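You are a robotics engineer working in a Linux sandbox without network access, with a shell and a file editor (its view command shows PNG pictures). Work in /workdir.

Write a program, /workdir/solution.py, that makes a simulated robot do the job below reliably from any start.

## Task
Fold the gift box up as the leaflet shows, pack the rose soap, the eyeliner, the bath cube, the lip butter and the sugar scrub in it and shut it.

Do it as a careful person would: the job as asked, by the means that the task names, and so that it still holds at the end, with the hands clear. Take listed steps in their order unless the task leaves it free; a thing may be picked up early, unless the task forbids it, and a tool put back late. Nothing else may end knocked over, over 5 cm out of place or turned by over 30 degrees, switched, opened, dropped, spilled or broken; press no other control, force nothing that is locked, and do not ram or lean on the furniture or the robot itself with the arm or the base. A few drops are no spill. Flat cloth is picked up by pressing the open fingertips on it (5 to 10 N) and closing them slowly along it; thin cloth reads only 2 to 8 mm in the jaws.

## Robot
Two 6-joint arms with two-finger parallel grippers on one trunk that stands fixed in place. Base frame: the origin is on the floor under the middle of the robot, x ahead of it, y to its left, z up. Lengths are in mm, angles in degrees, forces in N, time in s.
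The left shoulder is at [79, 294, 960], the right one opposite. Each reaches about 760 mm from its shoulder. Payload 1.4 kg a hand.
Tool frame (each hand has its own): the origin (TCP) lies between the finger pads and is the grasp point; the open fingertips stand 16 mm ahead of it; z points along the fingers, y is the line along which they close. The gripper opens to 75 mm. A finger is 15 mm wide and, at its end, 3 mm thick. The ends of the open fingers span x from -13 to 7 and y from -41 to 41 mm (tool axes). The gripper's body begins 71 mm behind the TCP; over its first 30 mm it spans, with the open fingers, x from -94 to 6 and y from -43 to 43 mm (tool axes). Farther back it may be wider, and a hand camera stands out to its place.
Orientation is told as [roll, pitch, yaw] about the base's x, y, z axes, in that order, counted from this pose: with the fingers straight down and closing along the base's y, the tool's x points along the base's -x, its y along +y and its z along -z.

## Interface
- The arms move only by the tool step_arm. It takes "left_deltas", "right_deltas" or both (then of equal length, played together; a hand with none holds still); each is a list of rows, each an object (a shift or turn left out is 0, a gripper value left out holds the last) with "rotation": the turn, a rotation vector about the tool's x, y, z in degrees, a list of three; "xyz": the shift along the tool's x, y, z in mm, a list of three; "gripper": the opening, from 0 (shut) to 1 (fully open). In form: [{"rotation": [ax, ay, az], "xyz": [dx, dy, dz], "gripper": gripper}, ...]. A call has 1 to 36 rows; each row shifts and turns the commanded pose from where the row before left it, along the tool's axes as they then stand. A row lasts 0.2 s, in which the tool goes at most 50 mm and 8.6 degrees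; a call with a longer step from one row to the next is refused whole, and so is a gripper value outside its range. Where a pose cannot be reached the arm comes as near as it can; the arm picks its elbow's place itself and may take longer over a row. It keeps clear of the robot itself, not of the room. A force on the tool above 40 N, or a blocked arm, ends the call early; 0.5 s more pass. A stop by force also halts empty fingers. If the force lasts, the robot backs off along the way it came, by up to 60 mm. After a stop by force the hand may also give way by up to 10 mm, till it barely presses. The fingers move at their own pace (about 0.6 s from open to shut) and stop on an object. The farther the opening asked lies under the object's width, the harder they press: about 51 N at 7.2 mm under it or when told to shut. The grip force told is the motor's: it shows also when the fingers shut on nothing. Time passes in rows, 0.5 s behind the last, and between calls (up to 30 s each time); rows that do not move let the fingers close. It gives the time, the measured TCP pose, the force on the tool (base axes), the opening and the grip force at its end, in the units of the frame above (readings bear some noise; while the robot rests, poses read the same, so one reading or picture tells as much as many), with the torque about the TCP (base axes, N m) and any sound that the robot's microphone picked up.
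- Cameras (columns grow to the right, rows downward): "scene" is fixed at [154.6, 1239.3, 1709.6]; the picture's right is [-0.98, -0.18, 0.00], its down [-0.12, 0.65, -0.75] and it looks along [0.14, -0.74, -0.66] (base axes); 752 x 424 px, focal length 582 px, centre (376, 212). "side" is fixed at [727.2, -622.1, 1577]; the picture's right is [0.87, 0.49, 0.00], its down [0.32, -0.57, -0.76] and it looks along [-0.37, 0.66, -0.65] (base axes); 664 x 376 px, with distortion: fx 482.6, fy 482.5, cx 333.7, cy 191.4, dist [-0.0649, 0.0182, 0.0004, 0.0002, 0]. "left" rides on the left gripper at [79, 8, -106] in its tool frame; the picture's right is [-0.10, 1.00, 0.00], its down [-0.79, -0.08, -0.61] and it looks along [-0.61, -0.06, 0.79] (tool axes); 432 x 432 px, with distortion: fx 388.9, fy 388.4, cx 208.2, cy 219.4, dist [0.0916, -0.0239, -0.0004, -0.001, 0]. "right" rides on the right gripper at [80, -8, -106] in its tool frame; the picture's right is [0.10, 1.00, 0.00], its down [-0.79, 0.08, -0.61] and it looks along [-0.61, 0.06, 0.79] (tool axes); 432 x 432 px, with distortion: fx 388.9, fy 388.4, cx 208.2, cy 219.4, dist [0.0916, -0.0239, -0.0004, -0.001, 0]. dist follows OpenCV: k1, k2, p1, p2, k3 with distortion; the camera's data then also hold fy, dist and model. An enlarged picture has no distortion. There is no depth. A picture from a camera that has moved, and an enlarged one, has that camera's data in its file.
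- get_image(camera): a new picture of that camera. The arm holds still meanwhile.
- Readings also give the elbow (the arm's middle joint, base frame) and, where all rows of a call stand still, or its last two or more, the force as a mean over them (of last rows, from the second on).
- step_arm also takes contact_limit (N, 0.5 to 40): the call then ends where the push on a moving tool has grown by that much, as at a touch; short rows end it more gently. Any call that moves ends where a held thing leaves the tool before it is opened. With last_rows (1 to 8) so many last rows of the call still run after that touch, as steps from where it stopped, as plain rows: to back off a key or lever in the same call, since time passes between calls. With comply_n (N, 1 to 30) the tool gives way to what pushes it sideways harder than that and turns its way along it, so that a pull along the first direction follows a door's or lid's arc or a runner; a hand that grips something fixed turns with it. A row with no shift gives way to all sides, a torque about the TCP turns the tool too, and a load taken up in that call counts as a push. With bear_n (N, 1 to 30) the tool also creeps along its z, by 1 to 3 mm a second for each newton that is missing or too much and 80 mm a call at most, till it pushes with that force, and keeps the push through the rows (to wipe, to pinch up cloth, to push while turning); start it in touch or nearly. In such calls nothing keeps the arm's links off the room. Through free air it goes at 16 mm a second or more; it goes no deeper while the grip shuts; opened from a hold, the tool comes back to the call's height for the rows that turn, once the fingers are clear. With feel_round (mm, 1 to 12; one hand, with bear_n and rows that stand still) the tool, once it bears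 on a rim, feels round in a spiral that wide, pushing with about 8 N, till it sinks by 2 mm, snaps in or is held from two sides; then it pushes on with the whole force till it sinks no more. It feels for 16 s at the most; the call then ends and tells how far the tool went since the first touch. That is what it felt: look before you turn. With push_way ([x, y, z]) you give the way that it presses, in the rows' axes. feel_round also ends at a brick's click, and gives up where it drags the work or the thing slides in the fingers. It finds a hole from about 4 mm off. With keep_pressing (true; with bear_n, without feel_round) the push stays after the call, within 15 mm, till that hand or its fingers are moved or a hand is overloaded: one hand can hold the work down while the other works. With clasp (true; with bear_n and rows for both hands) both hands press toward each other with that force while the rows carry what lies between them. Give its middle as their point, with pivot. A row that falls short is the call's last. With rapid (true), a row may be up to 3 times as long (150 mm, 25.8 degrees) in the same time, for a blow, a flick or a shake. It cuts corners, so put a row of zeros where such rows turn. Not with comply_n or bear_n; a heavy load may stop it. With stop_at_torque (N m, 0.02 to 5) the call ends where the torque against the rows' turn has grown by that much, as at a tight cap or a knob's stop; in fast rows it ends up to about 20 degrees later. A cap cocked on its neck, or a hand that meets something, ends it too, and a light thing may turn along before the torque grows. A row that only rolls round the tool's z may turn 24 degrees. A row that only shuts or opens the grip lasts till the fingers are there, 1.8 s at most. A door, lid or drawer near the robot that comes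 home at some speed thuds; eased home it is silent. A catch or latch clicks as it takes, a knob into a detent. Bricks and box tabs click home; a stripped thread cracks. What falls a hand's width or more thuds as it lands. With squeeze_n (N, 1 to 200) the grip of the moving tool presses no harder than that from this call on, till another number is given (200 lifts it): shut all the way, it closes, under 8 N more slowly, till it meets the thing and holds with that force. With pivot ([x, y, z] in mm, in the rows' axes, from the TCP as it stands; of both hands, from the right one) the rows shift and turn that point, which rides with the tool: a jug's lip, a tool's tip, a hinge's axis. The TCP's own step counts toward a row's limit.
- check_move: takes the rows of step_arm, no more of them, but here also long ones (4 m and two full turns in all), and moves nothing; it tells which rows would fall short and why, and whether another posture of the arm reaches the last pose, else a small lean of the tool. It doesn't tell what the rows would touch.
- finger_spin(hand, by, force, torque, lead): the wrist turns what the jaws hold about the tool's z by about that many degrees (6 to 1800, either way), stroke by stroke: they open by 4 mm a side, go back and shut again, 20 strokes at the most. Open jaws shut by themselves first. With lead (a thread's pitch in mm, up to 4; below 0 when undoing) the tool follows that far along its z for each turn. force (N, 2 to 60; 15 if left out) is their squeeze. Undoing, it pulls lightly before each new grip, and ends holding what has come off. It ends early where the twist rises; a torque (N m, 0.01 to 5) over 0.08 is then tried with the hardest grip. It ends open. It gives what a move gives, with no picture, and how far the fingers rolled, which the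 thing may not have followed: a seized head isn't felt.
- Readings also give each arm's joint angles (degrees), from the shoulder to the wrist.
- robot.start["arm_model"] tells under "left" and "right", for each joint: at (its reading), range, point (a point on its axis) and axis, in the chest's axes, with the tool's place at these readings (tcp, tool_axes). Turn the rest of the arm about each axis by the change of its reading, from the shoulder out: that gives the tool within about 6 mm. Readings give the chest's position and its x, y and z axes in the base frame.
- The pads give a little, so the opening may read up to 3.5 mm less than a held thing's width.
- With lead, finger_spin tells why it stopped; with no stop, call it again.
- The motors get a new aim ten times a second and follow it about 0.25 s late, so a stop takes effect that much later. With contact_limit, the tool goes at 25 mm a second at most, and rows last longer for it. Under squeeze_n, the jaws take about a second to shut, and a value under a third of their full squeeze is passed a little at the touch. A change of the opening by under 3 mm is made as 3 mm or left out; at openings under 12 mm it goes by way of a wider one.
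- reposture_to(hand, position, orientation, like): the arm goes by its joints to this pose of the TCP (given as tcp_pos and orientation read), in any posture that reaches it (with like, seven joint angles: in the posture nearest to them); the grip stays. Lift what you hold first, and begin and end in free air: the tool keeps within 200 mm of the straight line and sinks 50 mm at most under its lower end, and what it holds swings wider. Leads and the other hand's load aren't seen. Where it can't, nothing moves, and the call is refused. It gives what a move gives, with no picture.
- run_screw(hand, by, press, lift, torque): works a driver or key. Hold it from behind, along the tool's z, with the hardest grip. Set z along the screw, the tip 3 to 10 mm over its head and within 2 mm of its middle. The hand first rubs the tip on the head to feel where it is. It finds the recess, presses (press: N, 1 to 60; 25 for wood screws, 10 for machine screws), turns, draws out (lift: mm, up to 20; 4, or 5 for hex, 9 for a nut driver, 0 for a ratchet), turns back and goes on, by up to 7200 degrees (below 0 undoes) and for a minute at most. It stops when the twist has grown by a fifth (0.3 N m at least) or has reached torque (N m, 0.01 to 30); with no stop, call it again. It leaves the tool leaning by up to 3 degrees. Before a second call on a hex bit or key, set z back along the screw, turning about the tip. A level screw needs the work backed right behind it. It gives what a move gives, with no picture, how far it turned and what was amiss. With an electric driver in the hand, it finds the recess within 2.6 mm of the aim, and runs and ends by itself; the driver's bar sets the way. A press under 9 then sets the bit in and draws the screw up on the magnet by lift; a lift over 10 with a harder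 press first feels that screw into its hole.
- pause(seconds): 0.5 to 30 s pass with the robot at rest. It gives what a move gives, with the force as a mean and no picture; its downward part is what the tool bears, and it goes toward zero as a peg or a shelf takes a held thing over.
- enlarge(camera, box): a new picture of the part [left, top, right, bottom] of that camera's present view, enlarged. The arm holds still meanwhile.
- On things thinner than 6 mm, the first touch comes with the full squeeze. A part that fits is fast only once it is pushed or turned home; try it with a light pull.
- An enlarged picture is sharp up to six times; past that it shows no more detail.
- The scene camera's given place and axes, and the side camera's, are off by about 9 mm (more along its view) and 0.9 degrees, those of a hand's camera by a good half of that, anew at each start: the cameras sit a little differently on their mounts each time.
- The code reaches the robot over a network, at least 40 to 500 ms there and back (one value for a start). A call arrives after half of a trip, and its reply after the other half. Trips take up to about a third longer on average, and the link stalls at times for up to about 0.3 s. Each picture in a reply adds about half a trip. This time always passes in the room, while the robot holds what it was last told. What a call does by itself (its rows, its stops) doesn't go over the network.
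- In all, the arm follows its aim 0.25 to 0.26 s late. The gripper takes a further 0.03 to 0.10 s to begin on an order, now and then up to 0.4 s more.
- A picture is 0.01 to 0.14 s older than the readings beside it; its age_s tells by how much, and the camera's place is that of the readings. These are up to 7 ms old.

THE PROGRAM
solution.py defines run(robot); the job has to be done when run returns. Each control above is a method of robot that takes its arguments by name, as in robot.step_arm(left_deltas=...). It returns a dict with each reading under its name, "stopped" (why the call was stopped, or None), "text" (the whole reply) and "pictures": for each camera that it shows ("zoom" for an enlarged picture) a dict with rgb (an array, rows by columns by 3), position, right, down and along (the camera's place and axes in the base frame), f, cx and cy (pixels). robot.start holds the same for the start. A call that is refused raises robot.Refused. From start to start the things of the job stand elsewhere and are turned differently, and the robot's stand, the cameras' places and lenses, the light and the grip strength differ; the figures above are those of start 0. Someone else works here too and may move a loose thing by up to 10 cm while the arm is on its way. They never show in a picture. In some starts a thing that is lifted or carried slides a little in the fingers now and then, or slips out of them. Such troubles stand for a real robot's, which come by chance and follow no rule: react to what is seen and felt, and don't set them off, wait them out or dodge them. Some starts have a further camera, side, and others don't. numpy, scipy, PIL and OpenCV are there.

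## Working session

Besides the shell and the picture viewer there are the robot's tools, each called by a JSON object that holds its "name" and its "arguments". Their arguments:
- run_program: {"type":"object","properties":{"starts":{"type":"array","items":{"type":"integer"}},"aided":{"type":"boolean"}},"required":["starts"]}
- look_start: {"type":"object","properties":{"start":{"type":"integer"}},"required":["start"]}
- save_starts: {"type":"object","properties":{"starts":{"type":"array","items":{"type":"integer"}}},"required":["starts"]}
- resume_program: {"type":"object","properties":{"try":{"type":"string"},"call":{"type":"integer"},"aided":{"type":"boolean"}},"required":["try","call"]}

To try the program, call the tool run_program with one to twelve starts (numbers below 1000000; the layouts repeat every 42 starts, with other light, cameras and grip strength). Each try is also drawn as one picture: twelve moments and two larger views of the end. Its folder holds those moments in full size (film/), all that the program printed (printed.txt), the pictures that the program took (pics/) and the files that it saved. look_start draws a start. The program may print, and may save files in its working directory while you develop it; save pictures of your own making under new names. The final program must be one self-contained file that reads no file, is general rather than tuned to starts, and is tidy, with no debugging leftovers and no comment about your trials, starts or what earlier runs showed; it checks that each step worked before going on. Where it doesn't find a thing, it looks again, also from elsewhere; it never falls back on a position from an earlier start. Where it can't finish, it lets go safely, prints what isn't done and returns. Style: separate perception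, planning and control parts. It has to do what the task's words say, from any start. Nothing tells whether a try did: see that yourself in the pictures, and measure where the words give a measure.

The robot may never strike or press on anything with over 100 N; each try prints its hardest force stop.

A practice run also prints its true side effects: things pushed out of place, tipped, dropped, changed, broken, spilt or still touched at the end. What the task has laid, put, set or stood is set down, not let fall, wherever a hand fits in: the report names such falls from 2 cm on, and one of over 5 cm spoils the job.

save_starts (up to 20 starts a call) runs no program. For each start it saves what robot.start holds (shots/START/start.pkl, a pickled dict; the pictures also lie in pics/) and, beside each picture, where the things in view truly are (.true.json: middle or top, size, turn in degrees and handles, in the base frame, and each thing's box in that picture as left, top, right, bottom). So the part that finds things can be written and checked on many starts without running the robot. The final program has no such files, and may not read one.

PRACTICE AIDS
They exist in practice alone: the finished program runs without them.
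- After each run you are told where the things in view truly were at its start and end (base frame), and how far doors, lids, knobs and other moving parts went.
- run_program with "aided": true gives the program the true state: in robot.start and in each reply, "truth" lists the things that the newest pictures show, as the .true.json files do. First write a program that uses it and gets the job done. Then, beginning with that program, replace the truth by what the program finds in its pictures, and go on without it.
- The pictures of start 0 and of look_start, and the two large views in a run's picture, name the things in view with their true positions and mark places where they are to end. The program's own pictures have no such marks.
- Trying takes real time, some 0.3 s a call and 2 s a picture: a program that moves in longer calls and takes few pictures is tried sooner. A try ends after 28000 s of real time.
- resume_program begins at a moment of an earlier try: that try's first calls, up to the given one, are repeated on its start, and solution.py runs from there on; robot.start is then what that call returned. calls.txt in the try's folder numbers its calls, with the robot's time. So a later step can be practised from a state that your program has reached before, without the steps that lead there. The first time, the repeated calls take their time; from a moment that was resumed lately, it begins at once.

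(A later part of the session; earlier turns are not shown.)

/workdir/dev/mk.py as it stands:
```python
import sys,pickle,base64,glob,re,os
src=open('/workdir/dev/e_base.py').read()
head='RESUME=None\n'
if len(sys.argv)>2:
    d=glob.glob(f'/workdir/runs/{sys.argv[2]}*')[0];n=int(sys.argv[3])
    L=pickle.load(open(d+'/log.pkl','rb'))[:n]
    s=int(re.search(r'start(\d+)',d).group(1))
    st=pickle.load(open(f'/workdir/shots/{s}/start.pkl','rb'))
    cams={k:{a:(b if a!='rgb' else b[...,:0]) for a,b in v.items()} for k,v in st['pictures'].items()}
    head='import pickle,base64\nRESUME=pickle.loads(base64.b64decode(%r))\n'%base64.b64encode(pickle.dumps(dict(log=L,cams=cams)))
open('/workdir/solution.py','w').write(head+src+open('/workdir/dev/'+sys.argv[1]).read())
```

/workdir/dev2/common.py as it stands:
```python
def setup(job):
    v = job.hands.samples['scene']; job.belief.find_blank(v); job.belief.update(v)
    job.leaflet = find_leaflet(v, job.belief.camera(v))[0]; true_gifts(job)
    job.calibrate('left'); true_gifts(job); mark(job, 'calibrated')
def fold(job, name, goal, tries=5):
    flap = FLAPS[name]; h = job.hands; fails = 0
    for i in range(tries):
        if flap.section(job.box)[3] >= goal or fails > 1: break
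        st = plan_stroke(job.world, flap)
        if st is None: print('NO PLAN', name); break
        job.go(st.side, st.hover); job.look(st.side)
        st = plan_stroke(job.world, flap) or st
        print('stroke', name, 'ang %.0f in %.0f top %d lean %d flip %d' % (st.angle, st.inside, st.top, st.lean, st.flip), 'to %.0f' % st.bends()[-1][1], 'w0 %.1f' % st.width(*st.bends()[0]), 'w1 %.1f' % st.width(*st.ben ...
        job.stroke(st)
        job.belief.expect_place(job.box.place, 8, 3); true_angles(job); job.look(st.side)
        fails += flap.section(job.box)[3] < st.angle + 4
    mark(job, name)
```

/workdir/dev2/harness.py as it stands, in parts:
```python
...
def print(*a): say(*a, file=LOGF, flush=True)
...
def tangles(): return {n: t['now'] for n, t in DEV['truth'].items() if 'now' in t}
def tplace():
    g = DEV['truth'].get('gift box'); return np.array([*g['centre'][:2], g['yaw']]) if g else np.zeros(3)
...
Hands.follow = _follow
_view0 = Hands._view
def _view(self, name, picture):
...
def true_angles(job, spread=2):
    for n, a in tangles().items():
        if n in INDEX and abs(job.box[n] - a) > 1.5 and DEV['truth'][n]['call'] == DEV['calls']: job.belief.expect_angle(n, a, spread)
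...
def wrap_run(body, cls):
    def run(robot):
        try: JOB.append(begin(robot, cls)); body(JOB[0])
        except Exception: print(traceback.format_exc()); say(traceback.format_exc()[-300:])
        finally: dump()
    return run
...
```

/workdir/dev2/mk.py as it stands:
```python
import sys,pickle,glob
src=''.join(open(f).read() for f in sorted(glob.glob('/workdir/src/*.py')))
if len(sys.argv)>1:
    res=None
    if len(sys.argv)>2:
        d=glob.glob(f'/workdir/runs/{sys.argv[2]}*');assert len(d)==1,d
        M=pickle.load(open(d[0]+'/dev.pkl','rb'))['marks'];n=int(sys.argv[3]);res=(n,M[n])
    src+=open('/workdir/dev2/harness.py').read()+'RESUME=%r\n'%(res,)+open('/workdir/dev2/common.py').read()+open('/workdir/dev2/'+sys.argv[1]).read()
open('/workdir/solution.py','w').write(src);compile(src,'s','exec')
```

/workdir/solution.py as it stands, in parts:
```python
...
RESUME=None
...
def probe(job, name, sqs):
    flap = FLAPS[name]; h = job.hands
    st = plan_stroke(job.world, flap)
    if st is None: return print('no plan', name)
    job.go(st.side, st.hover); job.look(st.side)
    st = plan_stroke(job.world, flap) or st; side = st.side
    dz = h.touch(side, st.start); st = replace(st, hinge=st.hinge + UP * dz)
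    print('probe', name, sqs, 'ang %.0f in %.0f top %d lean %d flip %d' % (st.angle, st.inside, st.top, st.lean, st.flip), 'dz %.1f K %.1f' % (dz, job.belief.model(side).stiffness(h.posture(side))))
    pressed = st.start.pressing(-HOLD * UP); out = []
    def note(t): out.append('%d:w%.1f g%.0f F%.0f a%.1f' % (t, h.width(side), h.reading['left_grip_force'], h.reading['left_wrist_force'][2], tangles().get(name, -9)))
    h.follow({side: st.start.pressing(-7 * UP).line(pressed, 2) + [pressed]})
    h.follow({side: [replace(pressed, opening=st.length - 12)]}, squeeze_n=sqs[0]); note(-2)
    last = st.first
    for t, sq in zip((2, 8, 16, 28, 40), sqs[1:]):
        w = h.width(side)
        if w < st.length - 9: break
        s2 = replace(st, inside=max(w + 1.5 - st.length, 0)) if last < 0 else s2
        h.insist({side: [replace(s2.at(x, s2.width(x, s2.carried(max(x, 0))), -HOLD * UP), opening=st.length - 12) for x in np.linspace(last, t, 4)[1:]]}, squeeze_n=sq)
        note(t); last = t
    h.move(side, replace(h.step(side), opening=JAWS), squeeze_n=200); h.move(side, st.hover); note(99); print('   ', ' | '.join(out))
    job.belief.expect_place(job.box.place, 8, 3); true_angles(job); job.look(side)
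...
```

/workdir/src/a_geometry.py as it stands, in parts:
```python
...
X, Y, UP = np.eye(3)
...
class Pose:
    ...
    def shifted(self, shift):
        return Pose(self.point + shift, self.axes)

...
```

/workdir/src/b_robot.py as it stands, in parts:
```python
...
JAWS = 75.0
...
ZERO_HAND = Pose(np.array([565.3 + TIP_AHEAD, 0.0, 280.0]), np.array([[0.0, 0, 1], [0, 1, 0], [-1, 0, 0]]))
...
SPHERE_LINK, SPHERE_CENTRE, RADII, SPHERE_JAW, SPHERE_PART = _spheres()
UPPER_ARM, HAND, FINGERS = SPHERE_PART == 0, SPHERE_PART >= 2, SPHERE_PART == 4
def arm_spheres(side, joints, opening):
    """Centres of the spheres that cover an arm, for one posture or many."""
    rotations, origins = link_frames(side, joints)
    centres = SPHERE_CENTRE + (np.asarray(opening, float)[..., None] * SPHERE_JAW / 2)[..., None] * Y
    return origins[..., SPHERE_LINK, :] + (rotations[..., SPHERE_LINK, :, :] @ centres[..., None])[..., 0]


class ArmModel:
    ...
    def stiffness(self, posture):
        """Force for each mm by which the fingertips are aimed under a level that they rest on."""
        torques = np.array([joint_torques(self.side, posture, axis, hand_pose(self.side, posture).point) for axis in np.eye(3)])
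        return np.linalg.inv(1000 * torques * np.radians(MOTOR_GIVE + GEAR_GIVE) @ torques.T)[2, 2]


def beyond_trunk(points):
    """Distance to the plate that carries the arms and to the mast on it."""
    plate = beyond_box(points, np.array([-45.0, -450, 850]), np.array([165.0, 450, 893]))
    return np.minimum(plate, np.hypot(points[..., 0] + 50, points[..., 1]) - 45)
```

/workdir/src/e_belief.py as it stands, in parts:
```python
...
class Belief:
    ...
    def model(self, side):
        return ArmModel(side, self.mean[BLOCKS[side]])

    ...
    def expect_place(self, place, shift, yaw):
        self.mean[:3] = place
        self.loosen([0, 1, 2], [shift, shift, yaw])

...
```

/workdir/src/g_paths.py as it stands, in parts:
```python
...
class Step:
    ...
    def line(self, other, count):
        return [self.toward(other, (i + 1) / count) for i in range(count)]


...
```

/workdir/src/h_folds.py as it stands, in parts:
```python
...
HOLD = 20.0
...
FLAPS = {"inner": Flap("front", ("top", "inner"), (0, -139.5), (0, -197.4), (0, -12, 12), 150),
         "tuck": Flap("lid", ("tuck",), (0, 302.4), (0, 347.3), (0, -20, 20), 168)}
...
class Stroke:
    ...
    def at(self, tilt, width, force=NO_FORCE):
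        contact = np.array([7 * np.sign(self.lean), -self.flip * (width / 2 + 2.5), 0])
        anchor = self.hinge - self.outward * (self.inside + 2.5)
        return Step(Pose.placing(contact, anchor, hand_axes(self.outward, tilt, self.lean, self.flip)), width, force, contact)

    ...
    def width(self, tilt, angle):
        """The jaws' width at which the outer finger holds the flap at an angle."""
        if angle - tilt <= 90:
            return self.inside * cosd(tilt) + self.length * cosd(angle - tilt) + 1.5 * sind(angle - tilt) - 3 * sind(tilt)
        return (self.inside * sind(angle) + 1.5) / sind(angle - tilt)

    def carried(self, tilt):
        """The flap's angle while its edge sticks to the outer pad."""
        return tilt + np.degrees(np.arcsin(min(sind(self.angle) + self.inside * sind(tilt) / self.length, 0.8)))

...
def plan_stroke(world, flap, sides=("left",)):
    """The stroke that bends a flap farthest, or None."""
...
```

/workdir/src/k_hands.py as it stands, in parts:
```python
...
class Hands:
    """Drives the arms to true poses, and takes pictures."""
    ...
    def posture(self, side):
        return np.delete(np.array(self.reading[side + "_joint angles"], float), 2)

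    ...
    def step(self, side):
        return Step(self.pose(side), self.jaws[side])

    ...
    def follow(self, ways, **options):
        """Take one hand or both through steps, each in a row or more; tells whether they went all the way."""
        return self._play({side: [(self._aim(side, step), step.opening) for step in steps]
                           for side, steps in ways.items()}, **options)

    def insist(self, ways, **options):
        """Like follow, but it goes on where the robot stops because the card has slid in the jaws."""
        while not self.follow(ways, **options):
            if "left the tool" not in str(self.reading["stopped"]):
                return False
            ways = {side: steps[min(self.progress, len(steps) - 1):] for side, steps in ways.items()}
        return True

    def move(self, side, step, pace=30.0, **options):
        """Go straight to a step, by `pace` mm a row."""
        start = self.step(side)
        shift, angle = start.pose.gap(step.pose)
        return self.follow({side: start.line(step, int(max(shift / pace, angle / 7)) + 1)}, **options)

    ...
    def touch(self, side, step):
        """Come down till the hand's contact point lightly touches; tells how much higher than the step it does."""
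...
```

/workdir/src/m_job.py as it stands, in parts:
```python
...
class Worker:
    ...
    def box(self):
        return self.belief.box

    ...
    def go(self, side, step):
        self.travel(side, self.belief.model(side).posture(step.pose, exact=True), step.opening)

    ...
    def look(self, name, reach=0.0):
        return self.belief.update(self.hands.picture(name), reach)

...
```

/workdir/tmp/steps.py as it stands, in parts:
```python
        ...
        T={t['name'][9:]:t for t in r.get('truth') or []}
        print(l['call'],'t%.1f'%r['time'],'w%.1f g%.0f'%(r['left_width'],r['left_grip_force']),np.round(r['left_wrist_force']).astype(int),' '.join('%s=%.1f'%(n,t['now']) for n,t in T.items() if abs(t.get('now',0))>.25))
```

{"name": "run_program", "arguments": {"starts": [15,25,18], "aided": true}}

```text
start 15: the program ran to its end; ended at 140 s after 84 calls; force stops 1, the hardest at 44 N; side effects: none; picture: runs/028_start15/film.png
truly, at the start (base frame, mm): gift box middle [384.0, 291.0, 741.0], turned 13.0 degrees; rose soap middle [316.0, 18.0, 750.0], turned 108.0 degrees; gift box inside top [384.0, 293.0, 743.0], turned 13.0 degrees; eyeliner middle [429.0, 28.0, 749.0], turned 93.0 degrees; bath cube middle [584.0, -106.0, 750.0], turned -43.0 degrees; lip butter middle [569.0, 66.0, 749.0], turned 31.0 degrees; sugar scrub middle [632.0, -24.0, 750.0], turned -46.0 degrees; gift box left front ear middle [304.0, 157.0, 741.0], turned to -0.0 degrees (shut 90.0, open 0.0); gift box left side middle [278.0, 267.0, 741.0], turned to -0.0 degrees (shut 90.0, open 0.0); gift box front wall middle [409.0, 181.0, 741.0], turned to -0.0 degrees (shut 90.0, open 0.0); gift box wall top middle [416.0, 152.0, 741.0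], turned to -0.0 degrees (shut 90.0, open 0.0); gift box inner wall middle [423.0, 123.0, 741.0], turned to -0.0 degrees (shut 90.0, open 0.0); gift box right front ear middle [514.0, 206.0, 741.0], turned to -0.0 degrees (shut 90.0, open 0.0); gift box left back ear middle [253.0, 377.0, 741.0], turned to 0.0 degrees (shut 90.0, open 0.0); gift box right side middle [489.0, 316.0, 741.0], turned to -0.0 degrees (shut 90.0, open 0.0); gift box back wall middle [359.0, 402.0, 741.0], turned to -0.0 degrees (shut 90.0, open 0.0)
truly, at the end (base frame, mm): gift box middle [379.0, 282.0, 742.0], turned 13.0 degrees; rose soap middle [316.0, 18.0, 750.0], turned 108.0 degrees; gift box inside top [379.0, 284.0, 743.0], turned 13.0 degrees; eyeliner middle [429.0, 28.0, 749.0], turned 93.0 degrees; bath cube middle [584.0, -106.0, 750.0], turned -43.0 degrees; lip butter middle [569.0, 66.0, 749.0], turned 31.0 degrees; sugar scrub middle [632.0, -24.0, 750.0], turned -46.0 degrees; gift box lid flap middle [304.0, 598.0, 742.0], turned to 0.0 degrees (shut 90.0, open 0.0); gift box lid middle [328.0, 498.0, 741.0], turned to 0.0 degrees (shut 90.0, open 0.0); gift box right lid wing middle [422.0, 524.0, 743.0], turned to 3.3 degrees (shut 90.0, open 0.0); gift box left lid wing middle [232.0, 478.0, 742.0], turned to 0.3 degrees (shut 90.0, open 0.0); gift box back wall middle [353.0, 393.0, 742.0], turned to -0.0 degrees (shut 90.0, open 0.0); gift box right back ear middle [458.0, 417.0, 742.0], turned to 0.0 degrees (shut 90.0, open 0.0); gift box left back ear middle [248.0, 367.0, 742.0], turned to 0.0 degrees (shut 90.0, open 0.0); gift box inner wall middle [419.0, 115.0, 742.0], turned to -0.0 degrees (shut 90.0, open 0.0); gift box left front ear middle [300.0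, 148.0, 742.0], turned to 0.1 degrees (shut 90.0, open 0.0)
truly, parts that move: gift box left front ear turns from 90 (shut) to 0 (open) degrees: -0 at the start, -0 to 0.1 on the way, 0.1 at the end; gift box left side turns from 90 (shut) to 0 (open) degrees: -0 at the start, -0 to 13.4 on the way, 0 at the end; gift box front wall turns from 90 (shut) to 0 (open) degrees: -0 at the start, -0 to 0.1 on the way, 0.1 at the end; gift box wall top turns from 90 (shut) to 0 (open) degrees: -0 at the start, -0 to -0 on the way, -0 at the end; gift box inner wall turns from 90 (shut) to 0 (open) degrees: -0 at the start, -0 to -0 on the way, -0 at the end; gift box right front ear turns from 90 (shut) to 0 (open) degrees: -0 at the start, -0 to 0.1 on the way, 0.1 at the end; gift box left back ear turns from 90 (shut) to 0 (open) degrees: 0 at the start, 0 to 0 on the way, 0 at the end; gift box right side turns from 90 (shut) to 0 (open) degrees: -0 at the start, -0 to 6 on the way, 0 at the end

start 25: the program ran to its end; ended at 121 s after 80 calls; force stops 0; side effects: none; picture: runs/028_start25/film.png
truly, at the start (base frame, mm): gift box middle [401.0, 240.0, 741.0], turned 8.0 degrees; rose soap middle [475.0, -130.0, 750.0], turned -96.0 degrees; gift box inside top [400.0, 241.0, 743.0], turned 8.0 degrees; eyeliner middle [336.0, -89.0, 749.0], turned -113.0 degrees; bath cube middle [533.0, 3.0, 750.0], turned 110.0 degrees; lip butter middle [653.0, -27.0, 749.0], turned 146.0 degrees; sugar scrub middle [591.0, -150.0, 750.0], turned 171.0 degrees; gift box left side middle [293.0, 225.0, 741.0], turned to -0.0 degrees (shut 90.0, open 0.0); gift box left front ear middle [309.0, 114.0, 741.0], turned to -0.0 degrees (shut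 90.0, open 0.0); gift box front wall middle [416.0, 128.0, 741.0], turned to -0.0 degrees (shut 90.0, open 0.0); gift box wall top middle [420.0, 98.0, 741.0], turned to -0.0 degrees (shut 90.0, open 0.0); gift box inner wall middle [424.0, 69.0, 741.0], turned to -0.0 degrees (shut 90.0, open 0.0); gift box left back ear middle [278.0, 337.0, 741.0], turned to 0.0 degrees (shut 90.0, open 0.0); gift box back wall middle [385.0, 352.0, 741.0], turned to -0.0 degrees (shut 90.0, open 0.0); gift box right side middle [508.0, 255.0, 741.0], turned to -0.0 degrees (shut 90.0, open 0.0); gift box right front ear middle [523.0, 143.0, 741.0], turned to -0.0 degrees (shut 90.0, open 0.0)
truly, at the end (base frame, mm): gift box middle [393.0, 233.0, 742.0], turned 7.0 degrees; rose soap middle [475.0, -130.0, 750.0], turned -96.0 degrees; gift box inside top [392.0, 235.0, 743.0], turned 7.0 degrees; eyeliner middle [336.0, -89.0, 749.0], turned -113.0 degrees; bath cube middle [533.0, 3.0, 750.0], turned 110.0 degrees; lip butter middle [653.0, -27.0, 749.0], turned 146.0 degrees; sugar scrub middle [591.0, -150.0, 750.0], turned 171.0 degrees; gift box lid flap middle [355.0, 555.0, 742.0], turned to 0.3 degrees (shut 90.0, open 0.0); gift box lid middle [367.0, 453.0, 741.0], turned to 0.0 degrees (shut 90.0, open 0.0); gift box left lid wing middle [270.0, 445.0, 742.0], turned to 0.7 degrees (shut 90.0, open 0.0); gift box right lid wing middle [463.0, 467.0, 742.0], turned to 1.1 degrees (shut 90.0, open 0.0); gift box back wall middle [379.0, 345.0, 741.0], turned to 0.0 degrees (shut 90.0, open 0.0); gift box left back ear middle [272.0, 332.0, 742.0], turned to 0.0 degrees (shut 90.0, open 0.0); gift box right back ear middle [487.0, 357.0, 742.0], turned to 0.0 degrees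 (shut 90.0, open 0.0); gift box left side middle [285.0, 220.0, 742.0], turned to 0.1 degrees (shut 90.0, open 0.0); gift box right side middle [500.0, 246.0, 742.0], turned to 0.0 degrees (shut 90.0, open 0.0)
truly, parts that move: gift box left side turns from 90 (shut) to 0 (open) degrees: -0 at the start, -0 to 14.4 on the way, 0.1 at the end; gift box left front ear turns from 90 (shut) to 0 (open) degrees: -0 at the start, -0 to -0 on the way, 0 at the end; gift box front wall turns from 90 (shut) to 0 (open) degrees: -0 at the start, -0 to 0.1 on the way, 0.1 at the end; gift box wall top turns from 90 (shut) to 0 (open) degrees: -0 at the start, -0 to -0 on the way, -0 at the end; gift box inner wall turns from 90 (shut) to 0 (open) degrees: -0 at the start, -0 to -0 on the way, -0 at the end; gift box left back ear turns from 90 (shut) to 0 (open) degrees: 0 at the start, 0 to 0 on the way, 0 at the end; gift box back wall turns from 90 (shut) to 0 (open) degrees: -0 at the start, -0.1 to -0 on the way, 0 at the end; gift box right side turns from 90 (shut) to 0 (open) degrees: -0 at the start, -0 to 6.5 on the way, 0 at the end

start 18: the program ran to its end; ended at 132 s after 79 calls; force stops 0; side effects: none; picture: runs/028_start18/film.png
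truly, at the start (base frame, mm): gift box middle [385.0, 137.0, 741.0], turned 7.0 degrees; rose soap middle [220.0, -183.0, 750.0], turned 49.0 degrees; gift box inside top [385.0, 138.0, 743.0], turned 7.0 degrees; eyeliner middle [393.0, -234.0, 749.0], turned 74.0 degrees; bath cube middle [443.0, -151.0, 750.0], turned 73.0 degrees; lip butter middle [270.0, -301.0, 749.0], turned -22.0 degrees; sugar scrub middle [377.0, -125.0, 750.0], turned -86.0 degrees; gift box left front ear middle [292.0, 11.0, 741.0], turned to -0.0 degrees (shut 90.0, open 0.0); gift box left side middle [278.0, 123.0, 741.0], turned to -0.0 degrees (shut 90.0, open 0.0); gift box front wall middle [399.0, 24.0, 741.0], turned to -0.0 degrees (shut 90.0, open 0.0); gift box wall top middle [403.0, -5.0, 741.0], turned to -0.0 degrees (shut 90.0, open 0.0); gift box inner wall middle [407.0, -35.0, 741.0], turned to -0.0 degrees (shut 90.0, open 0.0); gift box left back ear middle [264.0, 235.0, 741.0], turned to 0.0 degrees (shut 90.0, open 0.0); gift box right front ear middle [506.0, 39.0, 741.0], turned to -0.0 degrees (shut 90.0, open 0.0); gift box back wall middle [371.0, 249.0, 741.0], turned to -0.0 degrees (shut 90.0, open 0.0); gift box right side middle [492.0, 150.0, 741.0], turned to -0.0 degrees (shut 90.0, open 0.0)
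truly, at the end (base frame, mm): gift box middle [386.0, 139.0, 742.0], turned 7.0 degrees; rose soap middle [220.0, -183.0, 750.0], turned 49.0 degrees; gift box inside top [385.0, 141.0, 743.0], turned 7.0 degrees; eyeliner middle [393.0, -234.0, 749.0], turned 74.0 degrees; bath cube middle [443.0, -151.0, 750.0], turned 73.0 degrees; lip butter middle [270.0, -301.0, 749.0], turned -22.0 degrees; sugar scrub middle [377.0, -125.0, 750.0], turned -86.0 degrees; gift box lid flap middle [344.0, 461.0, 743.0], turned to 4.9 degrees (shut 90.0, open 0.0); gift box lid middle [357.0, 358.0, 741.0], turned to 0.0 degrees (shut 90.0, open 0.0); gift box left lid wing middle [260.0, 349.0, 742.0], turned to 0.5 degrees (shut 90.0, open 0.0); gift box right lid wing middle [453.0, 374.0, 742.0], turned to 0.1 degrees (shut 90.0, open 0.0); gift box back wall middle [371.0, 251.0, 742.0], turned to -0.0 degrees (shut 90.0, open 0.0); gift box left back ear middle [264.0, 237.0, 742.0], turned to 0.1 degrees (shut 90.0, open 0.0); gift box right back ear middle [478.0, 264.0, 742.0], turned to 0.2 degrees (shut 90.0, open 0.0); gift box left side middle [278.0, 125.0, 742.0], turned to 0.0 degrees (shut 90.0, open 0.0); gift box right side middle [493.0, 153.0, 742.0], turned to 0.1 degrees (shut 90.0, open 0.0)
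truly, parts that move: gift box left front ear turns from 90 (shut) to 0 (open) degrees: -0 at the start, -0 to 0.4 on the way, 0.3 at the end; gift box left side turns from 90 (shut) to 0 (open) degrees: -0 at the start, -0 to 10.6 on the way, 0 at the end; gift box front wall turns from 90 (shut) to 0 (open) degrees: -0 at the start, -0 to 0.2 on the way, 0.1 at the end; gift box wall top turns from 90 (shut) to 0 (open) degrees: -0 at the start, -0 to -0 on the way, -0 at the end; gift box inner wall turns from 90 (shut) to 0 (open) degrees: -0 at the start, -0 to -0 on the way, -0 at the end; gift box left back ear turns from 90 (shut) to 0 (open) degrees: 0 at the start, 0 to 0.1 on the way, 0.1 at the end; gift box right front ear turns from 90 (shut) to 0 (open) degrees: -0 at the start, -0 to -0 on the way, 0 at the end; gift box back wall turns from 90 (shut) to 0 (open) degrees: -0 at the start, -0.1 to -0 on the way, -0 at the end
```

```bash
cd /workdir; cat runs/028*/log.txt | grep -v MARK | cut -c1-190
```

```text
probe left side (10, 18, 18, 24, 30, 36) ang 0 in 15 top 50 lean 0 flip 1 dz -0.0 K 6.9
    -2:w63.5 g8 F34 a0.4 | 2:w63.2 g16 F27 a5.4 | 8:w62.6 g16 F25 a13.4 | 16:w40.9 g0 F21 a0.0 | 99:w75.0 g0 F-0 a0.0
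probe right side (10, 25, 25, 30, 36, 42) ang 0 in 15 top 60 lean 0 flip 1 dz 0.8 K 1.3
    -2:w66.7 g6 F21 a-0.0 | 2:w64.2 g21 F22 a6.0 | 8:w50.8 g0 F22 a0.0 | 16:w42.2 g0 F19 a0.0 | 99:w75.0 g0 F0 a0.0
probe left wing (18, 18, 32, 32, 40, 50) ang -0 in 23 top 55 lean -15 flip -1 dz 2.6 K 5.1
  STOP 45 None ["left hand out of reach, approached as far as the arm can: row 2 (row 2: the arm would meet the robot's body; short by 10.0 mm and 3.0 degrees)"]
  STOP 46 None ["left hand out of reach, approached as far as the arm can: row 1 (row 1: the arm would meet the robot's body; short by 20.0 mm and 5.0 degrees)"]
  STOP 47 None ["left hand out of reach, approached as far as the arm can: row 2 (row 2: the arm would meet the robot's body; short by 6.0 mm and 2.0 degrees)"]
  STOP 48 stopped in row 3 (left hand): the force on the tool passed its limit at 44 N (the readings []
    -2:w58.9 g11 F16 a0.8 | 2:w54.9 g15 F26 a2.0 | 8:w58.0 g0 F11 a0.3 | 16:w33.5 g0 F19 a0.3 | 99:w74.7 g0 F0 a0.3
probe right wing (10, 18, 18, 24, 30, 36) ang -0 in 23 top 60 lean 0 flip -1 dz 1.3 K 1.2
    -2:w66.0 g12 F18 a0.3 | 2:w65.7 g15 F23 a7.8 | 8:w65.1 g15 F21 a16.3 | 16:w35.3 g0 F17 a3.3 | 99:w75.0 g0 F0 a3.3
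probe tuck (10, 25, 25, 30, 36, 42) ang 0 in 23 top 60 lean 0 flip 1 dz 2.0 K 1.5
    -2:w71.0 g8 F24 a0.1 | 2:w67.3 g20 F22 a8.0 | 8:w46.5 g0 F16 a0.0 | 16:w32.5 g0 F10 a0.0 | 99:w75.0 g0 F0 a0.0
probe left side (18, 18, 32, 32, 40, 50) ang -0 in 15 top 50 lean -15 flip 1 dz 2.2 K 5.6
    -2:w60.5 g15 F23 a0.0 | 2:w60.5 g15 F23 a5.0 | 8:w46.8 g27 F28 a10.6 | 16:w40.3 g0 F12 a-0.0 | 99:w74.9 g0 F-1 a0.0
probe right side (10, 18, 18, 24, 30, 36) ang 0 in 15 top 60 lean 0 flip -1 dz 1.1 K 1.2
    -2:w65.5 g13 F26 a0.2 | 2:w65.2 g15 F24 a6.0 | 8:w64.8 g15 F23 a14.0 | 16:w40.7 g0 F22 a0.1 | 99:w74.9 g0 F-0 a0.1
probe left wing (10, 25, 25, 30, 36, 42) ang 0 in 23 top 45 lean 0 flip -1 dz 1.5 K 5.6
    -2:w66.2 g11 F18 a0.1 | 2:w59.4 g23 F25 a8.0 | 8:w33.1 g0 F14 a0.5 | 99:w74.9 g0 F-1 a0.5
probe right wing (18, 18, 32, 32, 40, 50) ang -0 in 23 top 60 lean -15 flip -1 dz 0.6 K 1.1
    -2:w64.8 g15 F23 a0.3 | 2:w64.4 g14 F23 a6.8 | 8:w40.3 g0 F19 a0.1 | 16:w32.8 g0 F16 a0.1 | 99:w74.9 g0 F0 a0.1
probe tuck (10, 18, 18, 24, 30, 36) ang 0 in 23 top 60 lean 0 flip 1 dz 0.7 K 1.8
    -2:w68.4 g6 F24 a0.1 | 2:w67.0 g14 F25 a7.2 | 8:w66.2 g15 F23 a16.5 | 16:w41.4 g0 F15 a4.9 | 28:w32.4 g0 F9 a4.9 | 99:w74.9 g0 F-1 a4.9
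probe left side (10, 18, 18, 24, 30, 36) ang -0 in 15 top 45 lean 0 flip 1 dz -4.6 K 5.5
    -2:w68.5 g10 F21 a0.0 | 2:w68.3 g15 F24 a6.7 | 8:w67.9 g15 F19 a14.4 | 16:w42.3 g0 F9 a0.1 | 99:w75.0 g0 F-1 a0.1
probe right side (10, 25, 25, 30, 36, 42) ang 0 in 15 top 60 lean 0 flip 1 dz -0.1 K 1.1
    -2:w64.6 g10 F23 a0.0 | 2:w64.2 g22 F23 a6.5 | 8:w40.9 g0 F22 a0.0 | 99:w75.0 g0 F-0 a0.0
probe left wing (18, 18, 32, 32, 40, 50) ang -0 in 23 top 45 lean 0 flip -1 dz 1.5 K 4.8
    -2:w64.2 g15 F23 a0.2 | 2:w63.9 g15 F23 a7.0 | 8:w34.5 g0 F16 a0.7 | 99:w74.3 g0 F-2 a0.7
probe right wing (10, 18, 18, 24, 30, 36) ang -0 in 23 top 60 lean 0 flip -1 dz 0.7 K 1.2
    -2:w68.3 g9 F22 a0.1 | 2:w67.6 g15 F21 a7.1 | 8:w66.9 g15 F20 a16.4 | 16:w46.2 g0 F19 a1.0 | 28:w35.0 g0 F15 a1.0 | 99:w75.0 g0 F-1 a1.0
probe tuck (10, 25, 25, 30, 36, 42) ang 0 in 23 top 60 lean 0 flip 1 dz 1.3 K 1.4
    -2:w66.9 g7 F24 a0.1 | 2:w60.0 g14 F17 a6.9 | 8:w32.4 g0 F20 a0.3 | 99:w74.5 g0 F1 a0.3
```

```bash
cd /workdir
python3 - <<'E'
s=open('/workdir/dev2/harness.py').read()
s=s.replace("_view0 = Hands._view","""_play0 = Hands._play
def _play(self, ways, **k):
    r = _play0(self, ways, **k)
    if not r and 'body' in self.reading['text']:
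        for side, w in ways.items():
            d = np.array([beyond_trunk(arm_spheres(side, a, o))[~UPPER_ARM] - RADII[~UPPER_ARM] for a, o in w]); i = d.min(0).argmin()
            print('   trunk', d.min(1), 'sphere', (SPHERE_CENTRE[~UPPER_ARM][i] - ZERO_HAND.point) @ ZERO_HAND.axes, SPHERE_LINK[~UPPER_ARM][i], 'aim', w[-1][0])
    return r
Hands._play = _play
_view0 = Hands._view""")
open('/workdir/dev2/harness.py','w').write(s)
E
cat > dev2/x3.py <<'E'
def probe(job, name, var):
    ins, seat, sq = var
    flap = FLAPS[name]; h = job.hands
    st = plan_stroke(job.world, flap)
    if st is None: return print('no plan', name)
    job.go(st.side, st.hover); job.look(st.side)
    st = plan_stroke(job.world, flap) or st; side = st.side
    st = replace(st, inside=min(st.inside, ins)); w0 = st.inside + st.length + 7; t0 = -np.degrees(3 / w0)
    h.move(side, st.at(t0, w0).shifted(30 * UP))
    dz = h.touch(side, st.at(t0, w0)); st = replace(st, hinge=st.hinge + UP * dz)
    print('probe', name, var, 'ang %.0f in %.0f top %d lean %d flip %d' % (st.angle, st.inside, st.top, st.lean, st.flip), 'dz %.1f K %.1f' % (dz, job.belief.model(side).stiffness(h.posture(side))))
    pressed = st.at(t0, w0, -HOLD * UP); out = []
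    def note(t): out.append('%d:w%.1f g%.0f F%.0f a%.1f' % (t, h.width(side), h.reading['left_grip_force'], h.reading['left_wrist_force'][2], tangles().get(name, -9)))
    h.follow({side: st.at(t0, w0, -7 * UP).line(pressed, 2) + [pressed]})
    shut = replace(st.at(t0, w0 - 7, -HOLD * UP), opening=st.length - 12)
    h.follow({side: [replace(pressed, opening=st.length - 12), shut]}, squeeze_n=sq); note(-2)
    if seat:
        onB = replace(shut, contact=shut.contact * [1, -1, 1], pose=st.at(t0 - 1.5, w0 - 7).pose)
        h.follow({side: shut.line(onB, 3) + onB.line(shut, 3)}); note(-5)
    last = t0
    for t in (2, 8, 16, 28, 42):
        w = h.width(side)
        if w < st.length - 9: break
        s2 = replace(st, inside=max(w + 1.5 - st.length, 0)) if last < 0 else s2
        h.insist({side: [replace(s2.at(x, s2.width(x, s2.carried(max(x, 0))), -HOLD * UP), opening=st.length - 12) for x in np.linspace(last, t, 4)[1:]]})
        note(t); last = t
    h.move(side, replace(h.step(side), opening=JAWS), squeeze_n=200); h.move(side, st.hover); note(99); print('   ', ' | '.join(out))
    job.belief.expect_place(job.box.place, 8, 3); true_angles(job); job.look(side)
def body(job):
    global VERBOSE
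    VERBOSE = 0
    if RESUME is None: setup(job)
    k = {291: 0, 240: 2, 137: 4}.get(int(tplace()[1]), 1)
    S = [(3, 0, 9), (3, 1, 9), (30, 1, 9), (3, 1, 5), (30, 0, 5)]
    for i, name in enumerate(('left side', 'right side', 'left wing', 'right wing', 'tuck')): probe(job, name, S[(i + k) % 5])
run = wrap_run(body, Folder)
E
python3 dev2/mk.py x3.py && python3 tmp/fake.py 18; tail -4 tmp/log.txt
```

```text
probe right wing (30, 1, 9) ang -0 in 23 top 60 lean -15 flip 1 dz -10.6 K 1.2
    -2:w33.4 g0 F-1 a-9.0 | -5:w33.4 g0 F-1 a-9.0 | 99:w75.0 g0 F-1 a-9.0
probe tuck (3, 1, 5) ang 0 in 3 top 60 lean 0 flip 1 dz -9.2 K 1.9
    -2:w32.9 g0 F-1 a-9.0 | -5:w32.9 g0 F-1 a-9.0 | 99:w75.0 g0 F-1 a-9.0
```

{"name": "run_program", "arguments": {"starts": [15,25,18], "aided": true}}

```text
start 15: the program ran to its end; ended at 155 s after 91 calls; force stops 1, the hardest at 40 N; side effects: none; picture: runs/029_start15/film.png
truly, at the start (base frame, mm): gift box middle [384.0, 291.0, 741.0], turned 13.0 degrees; rose soap middle [316.0, 18.0, 750.0], turned 108.0 degrees; gift box inside top [384.0, 293.0, 743.0], turned 13.0 degrees; eyeliner middle [429.0, 28.0, 749.0], turned 93.0 degrees; bath cube middle [584.0, -106.0, 750.0], turned -43.0 degrees; lip butter middle [569.0, 66.0, 749.0], turned 31.0 degrees; sugar scrub middle [632.0, -24.0, 750.0], turned -46.0 degrees; gift box left front ear middle [304.0, 157.0, 741.0], turned to -0.0 degrees (shut 90.0, open 0.0); gift box left side middle [278.0, 267.0, 741.0], turned to -0.0 degrees (shut 90.0, open 0.0); gift box front wall middle [409.0, 181.0, 741.0], turned to -0.0 degrees (shut 90.0, open 0.0); gift box wall top middle [416.0, 152.0, 741.0], turned to -0.0 degrees (shut 90.0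, open 0.0); gift box inner wall middle [423.0, 123.0, 741.0], turned to -0.0 degrees (shut 90.0, open 0.0); gift box right front ear middle [514.0, 206.0, 741.0], turned to -0.0 degrees (shut 90.0, open 0.0); gift box left back ear middle [253.0, 377.0, 741.0], turned to 0.0 degrees (shut 90.0, open 0.0); gift box right side middle [489.0, 316.0, 741.0], turned to -0.0 degrees (shut 90.0, open 0.0); gift box back wall middle [359.0, 402.0, 741.0], turned to -0.0 degrees (shut 90.0, open 0.0)
truly, at the end (base frame, mm): gift box middle [391.0, 292.0, 742.0], turned 13.0 degrees; rose soap middle [316.0, 18.0, 750.0], turned 108.0 degrees; gift box inside top [391.0, 294.0, 743.0], turned 13.0 degrees; eyeliner middle [429.0, 28.0, 749.0], turned 93.0 degrees; bath cube middle [584.0, -106.0, 750.0], turned -43.0 degrees; lip butter middle [569.0, 66.0, 749.0], turned 31.0 degrees; sugar scrub middle [632.0, -24.0, 750.0], turned -46.0 degrees; gift box lid flap middle [320.0, 609.0, 742.0], turned to 0.1 degrees (shut 90.0, open 0.0); gift box lid middle [343.0, 508.0, 741.0], turned to 0.0 degrees (shut 90.0, open 0.0); gift box left lid wing middle [247.0, 490.0, 742.0], turned to 0.1 degrees (shut 90.0, open 0.0); gift box right lid wing middle [437.0, 533.0, 742.0], turned to 0.2 degrees (shut 90.0, open 0.0); gift box back wall middle [366.0, 403.0, 742.0], turned to -0.0 degrees (shut 90.0, open 0.0); gift box right back ear middle [471.0, 425.0, 748.0], turned to 0.0 degrees (shut 90.0, open 0.0); gift box left back ear middle [261.0, 378.0, 743.0], turned to 0.0 degrees (shut 90.0, open 0.0); gift box inner wall middle [429.0, 124.0, 742.0], turned to -0.0 degrees (shut 90.0, open 0.0); gift box left front ear middle [310.0, 159.0, 743.0], turned to 0.0 degrees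 (shut 90.0, open 0.0)
truly, parts that move: gift box left front ear turns from 90 (shut) to 0 (open) degrees: -0 at the start, -0 to -0 on the way, 0 at the end; gift box left side turns from 90 (shut) to 0 (open) degrees: -0 at the start, -0 to 19 on the way, 3.2 at the end; gift box front wall turns from 90 (shut) to 0 (open) degrees: -0 at the start, -0 to 0.2 on the way, 0.2 at the end; gift box wall top turns from 90 (shut) to 0 (open) degrees: -0 at the start, -0 to -0 on the way, -0 at the end; gift box inner wall turns from 90 (shut) to 0 (open) degrees: -0 at the start, -0 to -0 on the way, -0 at the end; gift box right front ear turns from 90 (shut) to 0 (open) degrees: -0 at the start, -0 to -0 on the way, 0 at the end; gift box left back ear turns from 90 (shut) to 0 (open) degrees: 0 at the start, 0 to 0 on the way, 0 at the end; gift box right side turns from 90 (shut) to 0 (open) degrees: -0 at the start, -0 to 44.7 on the way, 13.6 at the end

start 25: the program ran to its end; ended at 134 s after 88 calls; force stops 0; side effects: none; picture: runs/029_start25/film.png
truly, at the start (base frame, mm): gift box middle [401.0, 240.0, 741.0], turned 8.0 degrees; rose soap middle [475.0, -130.0, 750.0], turned -96.0 degrees; gift box inside top [400.0, 241.0, 743.0], turned 8.0 degrees; eyeliner middle [336.0, -89.0, 749.0], turned -113.0 degrees; bath cube middle [533.0, 3.0, 750.0], turned 110.0 degrees; lip butter middle [653.0, -27.0, 749.0], turned 146.0 degrees; sugar scrub middle [591.0, -150.0, 750.0], turned 171.0 degrees; gift box left side middle [293.0, 225.0, 741.0], turned to -0.0 degrees (shut 90.0, open 0.0); gift box left front ear middle [309.0, 114.0, 741.0], turned to -0.0 degrees (shut 90.0, open 0.0); gift box front wall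 middle [416.0, 128.0, 741.0], turned to -0.0 degrees (shut 90.0, open 0.0); gift box wall top middle [420.0, 98.0, 741.0], turned to -0.0 degrees (shut 90.0, open 0.0); gift box inner wall middle [424.0, 69.0, 741.0], turned to -0.0 degrees (shut 90.0, open 0.0); gift box left back ear middle [278.0, 337.0, 741.0], turned to 0.0 degrees (shut 90.0, open 0.0); gift box back wall middle [385.0, 352.0, 741.0], turned to -0.0 degrees (shut 90.0, open 0.0); gift box right side middle [508.0, 255.0, 741.0], turned to -0.0 degrees (shut 90.0, open 0.0); gift box right front ear middle [523.0, 143.0, 741.0], turned to -0.0 degrees (shut 90.0, open 0.0)
truly, at the end (base frame, mm): gift box middle [392.0, 241.0, 742.0], turned 8.0 degrees; rose soap middle [475.0, -130.0, 750.0], turned -96.0 degrees; gift box inside top [392.0, 243.0, 743.0], turned 8.0 degrees; eyeliner middle [336.0, -89.0, 749.0], turned -113.0 degrees; bath cube middle [533.0, 3.0, 750.0], turned 110.0 degrees; lip butter middle [653.0, -27.0, 749.0], turned 146.0 degrees; sugar scrub middle [591.0, -150.0, 750.0], turned 171.0 degrees; gift box lid flap middle [348.0, 562.0, 748.0], turned to 17.0 degrees (shut 90.0, open 0.0); gift box lid middle [362.0, 460.0, 741.0], turned to -0.0 degrees (shut 90.0, open 0.0); gift box right lid wing middle [458.0, 477.0, 742.0], turned to 0.1 degrees (shut 90.0, open 0.0); gift box left lid wing middle [265.0, 450.0, 742.0], turned to 0.1 degrees (shut 90.0, open 0.0); gift box back wall middle [377.0, 353.0, 741.0], turned to -0.0 degrees (shut 90.0, open 0.0); gift box right back ear middle [484.0, 367.0, 742.0], turned to 0.1 degrees (shut 90.0, open 0.0); gift box left back ear middle [270.0, 338.0, 742.0], turned to 0.0 degrees (shut 90.0, open 0.0); gift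 box right side middle [500.0, 256.0, 742.0], turned to 0.0 degrees (shut 90.0, open 0.0); gift box left side middle [285.0, 226.0, 742.0], turned to 0.0 degrees (shut 90.0, open 0.0)
truly, parts that move: gift box left side turns from 90 (shut) to 0 (open) degrees: -0 at the start, -0 to 7.6 on the way, 0 at the end; gift box left front ear turns from 90 (shut) to 0 (open) degrees: -0 at the start, -0 to -0 on the way, 0 at the end; gift box front wall turns from 90 (shut) to 0 (open) degrees: -0 at the start, -0 to -0 on the way, 0 at the end; gift box wall top turns from 90 (shut) to 0 (open) degrees: -0 at the start, -0 to -0 on the way, -0 at the end; gift box inner wall turns from 90 (shut) to 0 (open) degrees: -0 at the start, -0 to -0 on the way, -0 at the end; gift box left back ear turns from 90 (shut) to 0 (open) degrees: 0 at the start, 0 to 0 on the way, 0 at the end; gift box back wall turns from 90 (shut) to 0 (open) degrees: -0 at the start, -0 to -0 on the way, -0 at the end; gift box right side turns from 90 (shut) to 0 (open) degrees: -0 at the start, -0 to 10.1 on the way, 0 at the end

start 18: the program ran to its end; ended at 147 s after 97 calls; force stops 2, the hardest at 51 N; side effects: none; picture: runs/029_start18/film.png
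truly, at the start (base frame, mm): gift box middle [385.0, 137.0, 741.0], turned 7.0 degrees; rose soap middle [220.0, -183.0, 750.0], turned 49.0 degrees; gift box inside top [385.0, 138.0, 743.0], turned 7.0 degrees; eyeliner middle [393.0, -234.0, 749.0], turned 74.0 degrees; bath cube middle [443.0, -151.0, 750.0], turned 73.0 degrees; lip butter middle [270.0, -301.0, 749.0], turned -22.0 degrees; sugar scrub middle [377.0, -125.0, 750.0], turned -86.0 degrees; gift box left front ear middle [292.0, 11.0, 741.0], turned to -0.0 degrees (shut 90.0, open 0.0); gift box left side middle [278.0, 123.0, 741.0], turned to -0.0 degrees (shut 90.0, open 0.0); gift box front wall middle [399.0, 24.0, 741.0], turned to -0.0 degrees (shut 90.0, open 0.0); gift box wall top middle [403.0, -5.0, 741.0], turned to -0.0 degrees (shut 90.0, open 0.0); gift box inner wall middle [407.0, -35.0, 741.0], turned to -0.0 degrees (shut 90.0, open 0.0); gift box left back ear middle [264.0, 235.0, 741.0], turned to 0.0 degrees (shut 90.0, open 0.0); gift box right front ear middle [506.0, 39.0, 741.0], turned to -0.0 degrees (shut 90.0, open 0.0); gift box back wall middle [371.0, 249.0, 741.0], turned to -0.0 degrees (shut 90.0, open 0.0); gift box right side middle [492.0, 150.0, 741.0], turned to -0.0 degrees (shut 90.0, open 0.0)
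truly, at the end (base frame, mm): gift box middle [370.0, 134.0, 742.0], turned 8.0 degrees; rose soap middle [220.0, -183.0, 750.0], turned 49.0 degrees; gift box inside top [370.0, 135.0, 743.0], turned 8.0 degrees; eyeliner middle [393.0, -234.0, 749.0], turned 74.0 degrees; bath cube middle [443.0, -151.0, 750.0], turned 73.0 degrees; lip butter middle [270.0, -301.0, 749.0], turned -22.0 degrees; sugar scrub middle [377.0, -125.0, 750.0], turned -86.0 degrees; gift box lid flap middle [323.0, 454.0, 748.0], turned to 17.1 degrees (shut 90.0, open 0.0); gift box lid middle [338.0, 353.0, 741.0], turned to 0.0 degrees (shut 90.0, open 0.0); gift box left lid wing middle [242.0, 342.0, 748.0], turned to 18.4 degrees (shut 90.0, open 0.0); gift box right lid wing middle [434.0, 370.0, 743.0], turned to 3.2 degrees (shut 90.0, open 0.0); gift box back wall middle [354.0, 246.0, 742.0], turned to -0.0 degrees (shut 90.0, open 0.0); gift box right back ear middle [460.0, 261.0, 749.0], turned to 0.0 degrees (shut 90.0, open 0.0); gift box left back ear middle [247.0, 229.0, 743.0], turned to 0.0 degrees (shut 90.0, open 0.0); gift box inner wall middle [396.0, -37.0, 742.0], turned to -0.0 degrees (shut 90.0, open 0.0); gift box right side middle [476.0, 149.0, 749.0], turned to 15.9 degrees (shut 90.0, open 0.0)
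truly, parts that move: gift box left front ear turns from 90 (shut) to 0 (open) degrees: -0 at the start, -0 to -0 on the way, 0 at the end; gift box left side turns from 90 (shut) to 0 (open) degrees: -0 at the start, -0 to 11.5 on the way, 2.6 at the end; gift box front wall turns from 90 (shut) to 0 (open) degrees: -0 at the start, -0 to -0 on the way, 0 at the end; gift box wall top turns from 90 (shut) to 0 (open) degrees: -0 at the start, -0 to -0 on the way, -0 at the end; gift box inner wall turns from 90 (shut) to 0 (open) degrees: -0 at the start, -0 to -0 on the way, -0 at the end; gift box left back ear turns from 90 (shut) to 0 (open) degrees: 0 at the start, 0 to 0 on the way, 0 at the end; gift box right front ear turns from 90 (shut) to 0 (open) degrees: -0 at the start, -0 to -0 on the way, 0 at the end; gift box back wall turns from 90 (shut) to 0 (open) degrees: -0 at the start, -0.1 to -0 on the way, -0 at the end
```

```bash
cd /workdir; cat runs/029*/log.txt | grep -v MARK | cut -c1-200
```

```text
probe left side (3, 0, 9) ang -0 in 3 top 50 lean 0 flip 1 dz 1.9 K 7.4
  STOP 23 stopped in row 1 (left hand): the force on the tool passed its limit at 40 N (the readings []
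    -2:w53.6 g9 F23 a0.4 | 2:w53.6 g8 F23 a5.0 | 8:w53.3 g6 F24 a11.6 | 16:w53.3 g6 F21 a19.0 | 28:w39.7 g0 F14 a3.2 | 99:w74.7 g0 F-0 a3.2
probe right side (3, 1, 9) ang 0 in 3 top 60 lean 0 flip 1 dz 1.5 K 1.2
    -2:w51.8 g10 F23 a0.9 | -5:w48.7 g12 F22 a1.3 | 2:w48.7 g12 F23 a5.3 | 8:w48.7 g12 F22 a10.9 | 16:w48.7 g11 F25 a18.9 | 28:w48.7 g12 F28 a30.4 | 42:w48.7 g11 F28 a44.7 | 99:w74.7 g0 F1 a13.4
probe left wing (30, 1, 9) ang -0 in 23 top 50 lean -15 flip -1 dz 2.3 K 4.2
    -2:w64.5 g8 F25 a0.6 | -5:w61.1 g9 F23 a0.9 | 2:w60.8 g7 F20 a6.0 | 8:w46.8 g0 F16 a0.0 | 16:w34.4 g0 F10 a0.1 | 99:w74.4 g0 F1 a0.1
probe right wing (3, 1, 5) ang -0 in 3 top 60 lean 0 flip -1 dz 1.1 K 1.1
    -2:w49.0 g5 F23 a0.0 | -5:w43.4 g5 F24 a1.0 | 2:w43.1 g5 F24 a5.7 | 8:w43.1 g4 F25 a10.6 | 16:w31.6 g0 F23 a0.2 | 99:w75.0 g0 F-0 a0.2
probe tuck (30, 0, 5) ang 0 in 23 top 60 lean 0 flip 1 dz 2.9 K 1.3
    -2:w67.3 g7 F20 a0.1 | 2:w67.0 g6 F20 a5.8 | 8:w66.7 g3 F22 a14.1 | 16:w51.5 g0 F21 a0.1 | 28:w30.7 g0 F17 a0.1 | 99:w75.0 g0 F0 a0.1
probe left side (30, 0, 5) ang -0 in 15 top 50 lean -15 flip 1 dz 1.5 K 5.6
    -2:w66.6 g4 F23 a-0.0 | 2:w66.2 g3 F24 a4.6 | 8:w62.6 g11 F20 a11.5 | 16:w52.6 g0 F14 a2.5 | 28:w42.1 g0 F12 a2.5 | 99:w74.9 g0 F-2 a2.5
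probe right side (3, 0, 9) ang 0 in 3 top 60 lean 0 flip -1 dz 0.5 K 1.2
    -2:w55.4 g5 F23 a0.7 | 2:w55.1 g11 F23 a5.8 | 8:w54.7 g10 F23 a12.3 | 16:w54.4 g8 F25 a20.7 | 28:w52.9 g6 F18 a33.5 | 42:w41.0 g0 F10 a16.0 | 99:w74.9 g0 F0 a16.0
probe left wing (3, 1, 9) ang 0 in 3 top 45 lean 0 flip -1 dz -0.8 K 7.0
  STOP 51 stopped in row 3 (left hand): the force on the tool passed its limit at 46 N (the readings []
  STOP 52 stopped in row 2 (left hand): the force on the tool passed its limit at 51 N (the readings []
    -2:w50.0 g0 F20 a0.1 | -5:w42.1 g10 F31 a0.8 | 2:w42.1 g10 F35 a5.8 | 8:w42.1 g10 F26 a11.6 | 16:w41.8 g9 F29 a19.6 | 28:w41.8 g9 F29 a32.0 | 42:w41.8 g8 F25 a45.9 | 99:w74.5 g0 F-1 a18.4
probe right wing (30, 1, 9) ang -0 in 23 top 55 lean -15 flip 1 dz 1.2 K 1.3
    -2:w63.7 g12 F21 a1.9 | -5:w62.6 g8 F22 a2.0 | 2:w62.6 g8 F21 a6.9 | 8:w60.5 g12 F22 a15.1 | 16:w39.6 g0 F15 a3.2 | 28:w32.8 g0 F11 a3.2 | 99:w74.9 g0 F0 a3.2
probe tuck (3, 1, 5) ang 0 in 3 top 60 lean 0 flip 1 dz 0.9 K 2.0
    -2:w48.2 g3 F23 a0.1 | -5:w40.3 g6 F20 a1.4 | 2:w40.3 g6 F24 a5.5 | 8:w40.3 g6 F21 a11.2 | 16:w40.3 g6 F22 a19.2 | 28:w40.3 g5 F18 a30.6 | 42:w40.3 g5 F19 a43.7 | 99:w74.9 g0 F1 a17.1
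probe left side (30, 1, 9) ang -0 in 15 top 45 lean 0 flip 1 dz -4.6 K 5.4
    -2:w69.2 g10 F24 a0.8 | -5:w68.5 g6 F23 a2.3 | 2:w68.3 g5 F22 a7.6 | 8:w47.8 g0 F11 a0.0 | 16:w41.6 g0 F6 a0.0 | 99:w74.8 g0 F-1 a0.0
probe right side (3, 1, 5) ang 0 in 3 top 60 lean 0 flip 1 dz -0.4 K 1.1
    -2:w52.2 g5 F24 a0.8 | -5:w47.4 g11 F20 a1.1 | 2:w47.6 g6 F21 a5.0 | 8:w47.6 g7 F22 a10.1 | 16:w42.1 g0 F20 a-0.0 | 99:w75.0 g0 F-1 a0.0
probe left wing (30, 0, 5) ang -0 in 23 top 45 lean 0 flip -1 dz 1.1 K 4.6
    -2:w66.5 g8 F23 a0.2 | 2:w66.2 g7 F24 a6.1 | 8:w51.1 g0 F20 a0.1 | 16:w32.2 g0 F14 a0.1 | 99:w75.0 g0 F-1 a0.1
probe right wing (3, 0, 9) ang -0 in 3 top 55 lean 0 flip -1 dz 0.4 K 1.1
    -2:w46.2 g7 F23 a1.0 | 2:w46.0 g7 F22 a5.9 | 8:w46.0 g6 F22 a11.9 | 16:w33.6 g0 F23 a0.1 | 99:w74.8 g0 F-1 a0.1
probe tuck (3, 1, 9) ang 0 in 3 top 60 lean 0 flip 1 dz 1.6 K 1.4
    -2:w46.5 g7 F22 a0.1 | -5:w40.2 g11 F23 a0.9 | 2:w40.2 g11 F22 a5.2 | 8:w40.2 g11 F22 a10.7 | 16:w40.2 g10 F22 a19.0 | 28:w40.2 g10 F24 a30.5 | 42:w40.2 g10 F23 a44.0 | 99:w75.0 g0 F-0 a17.0
```

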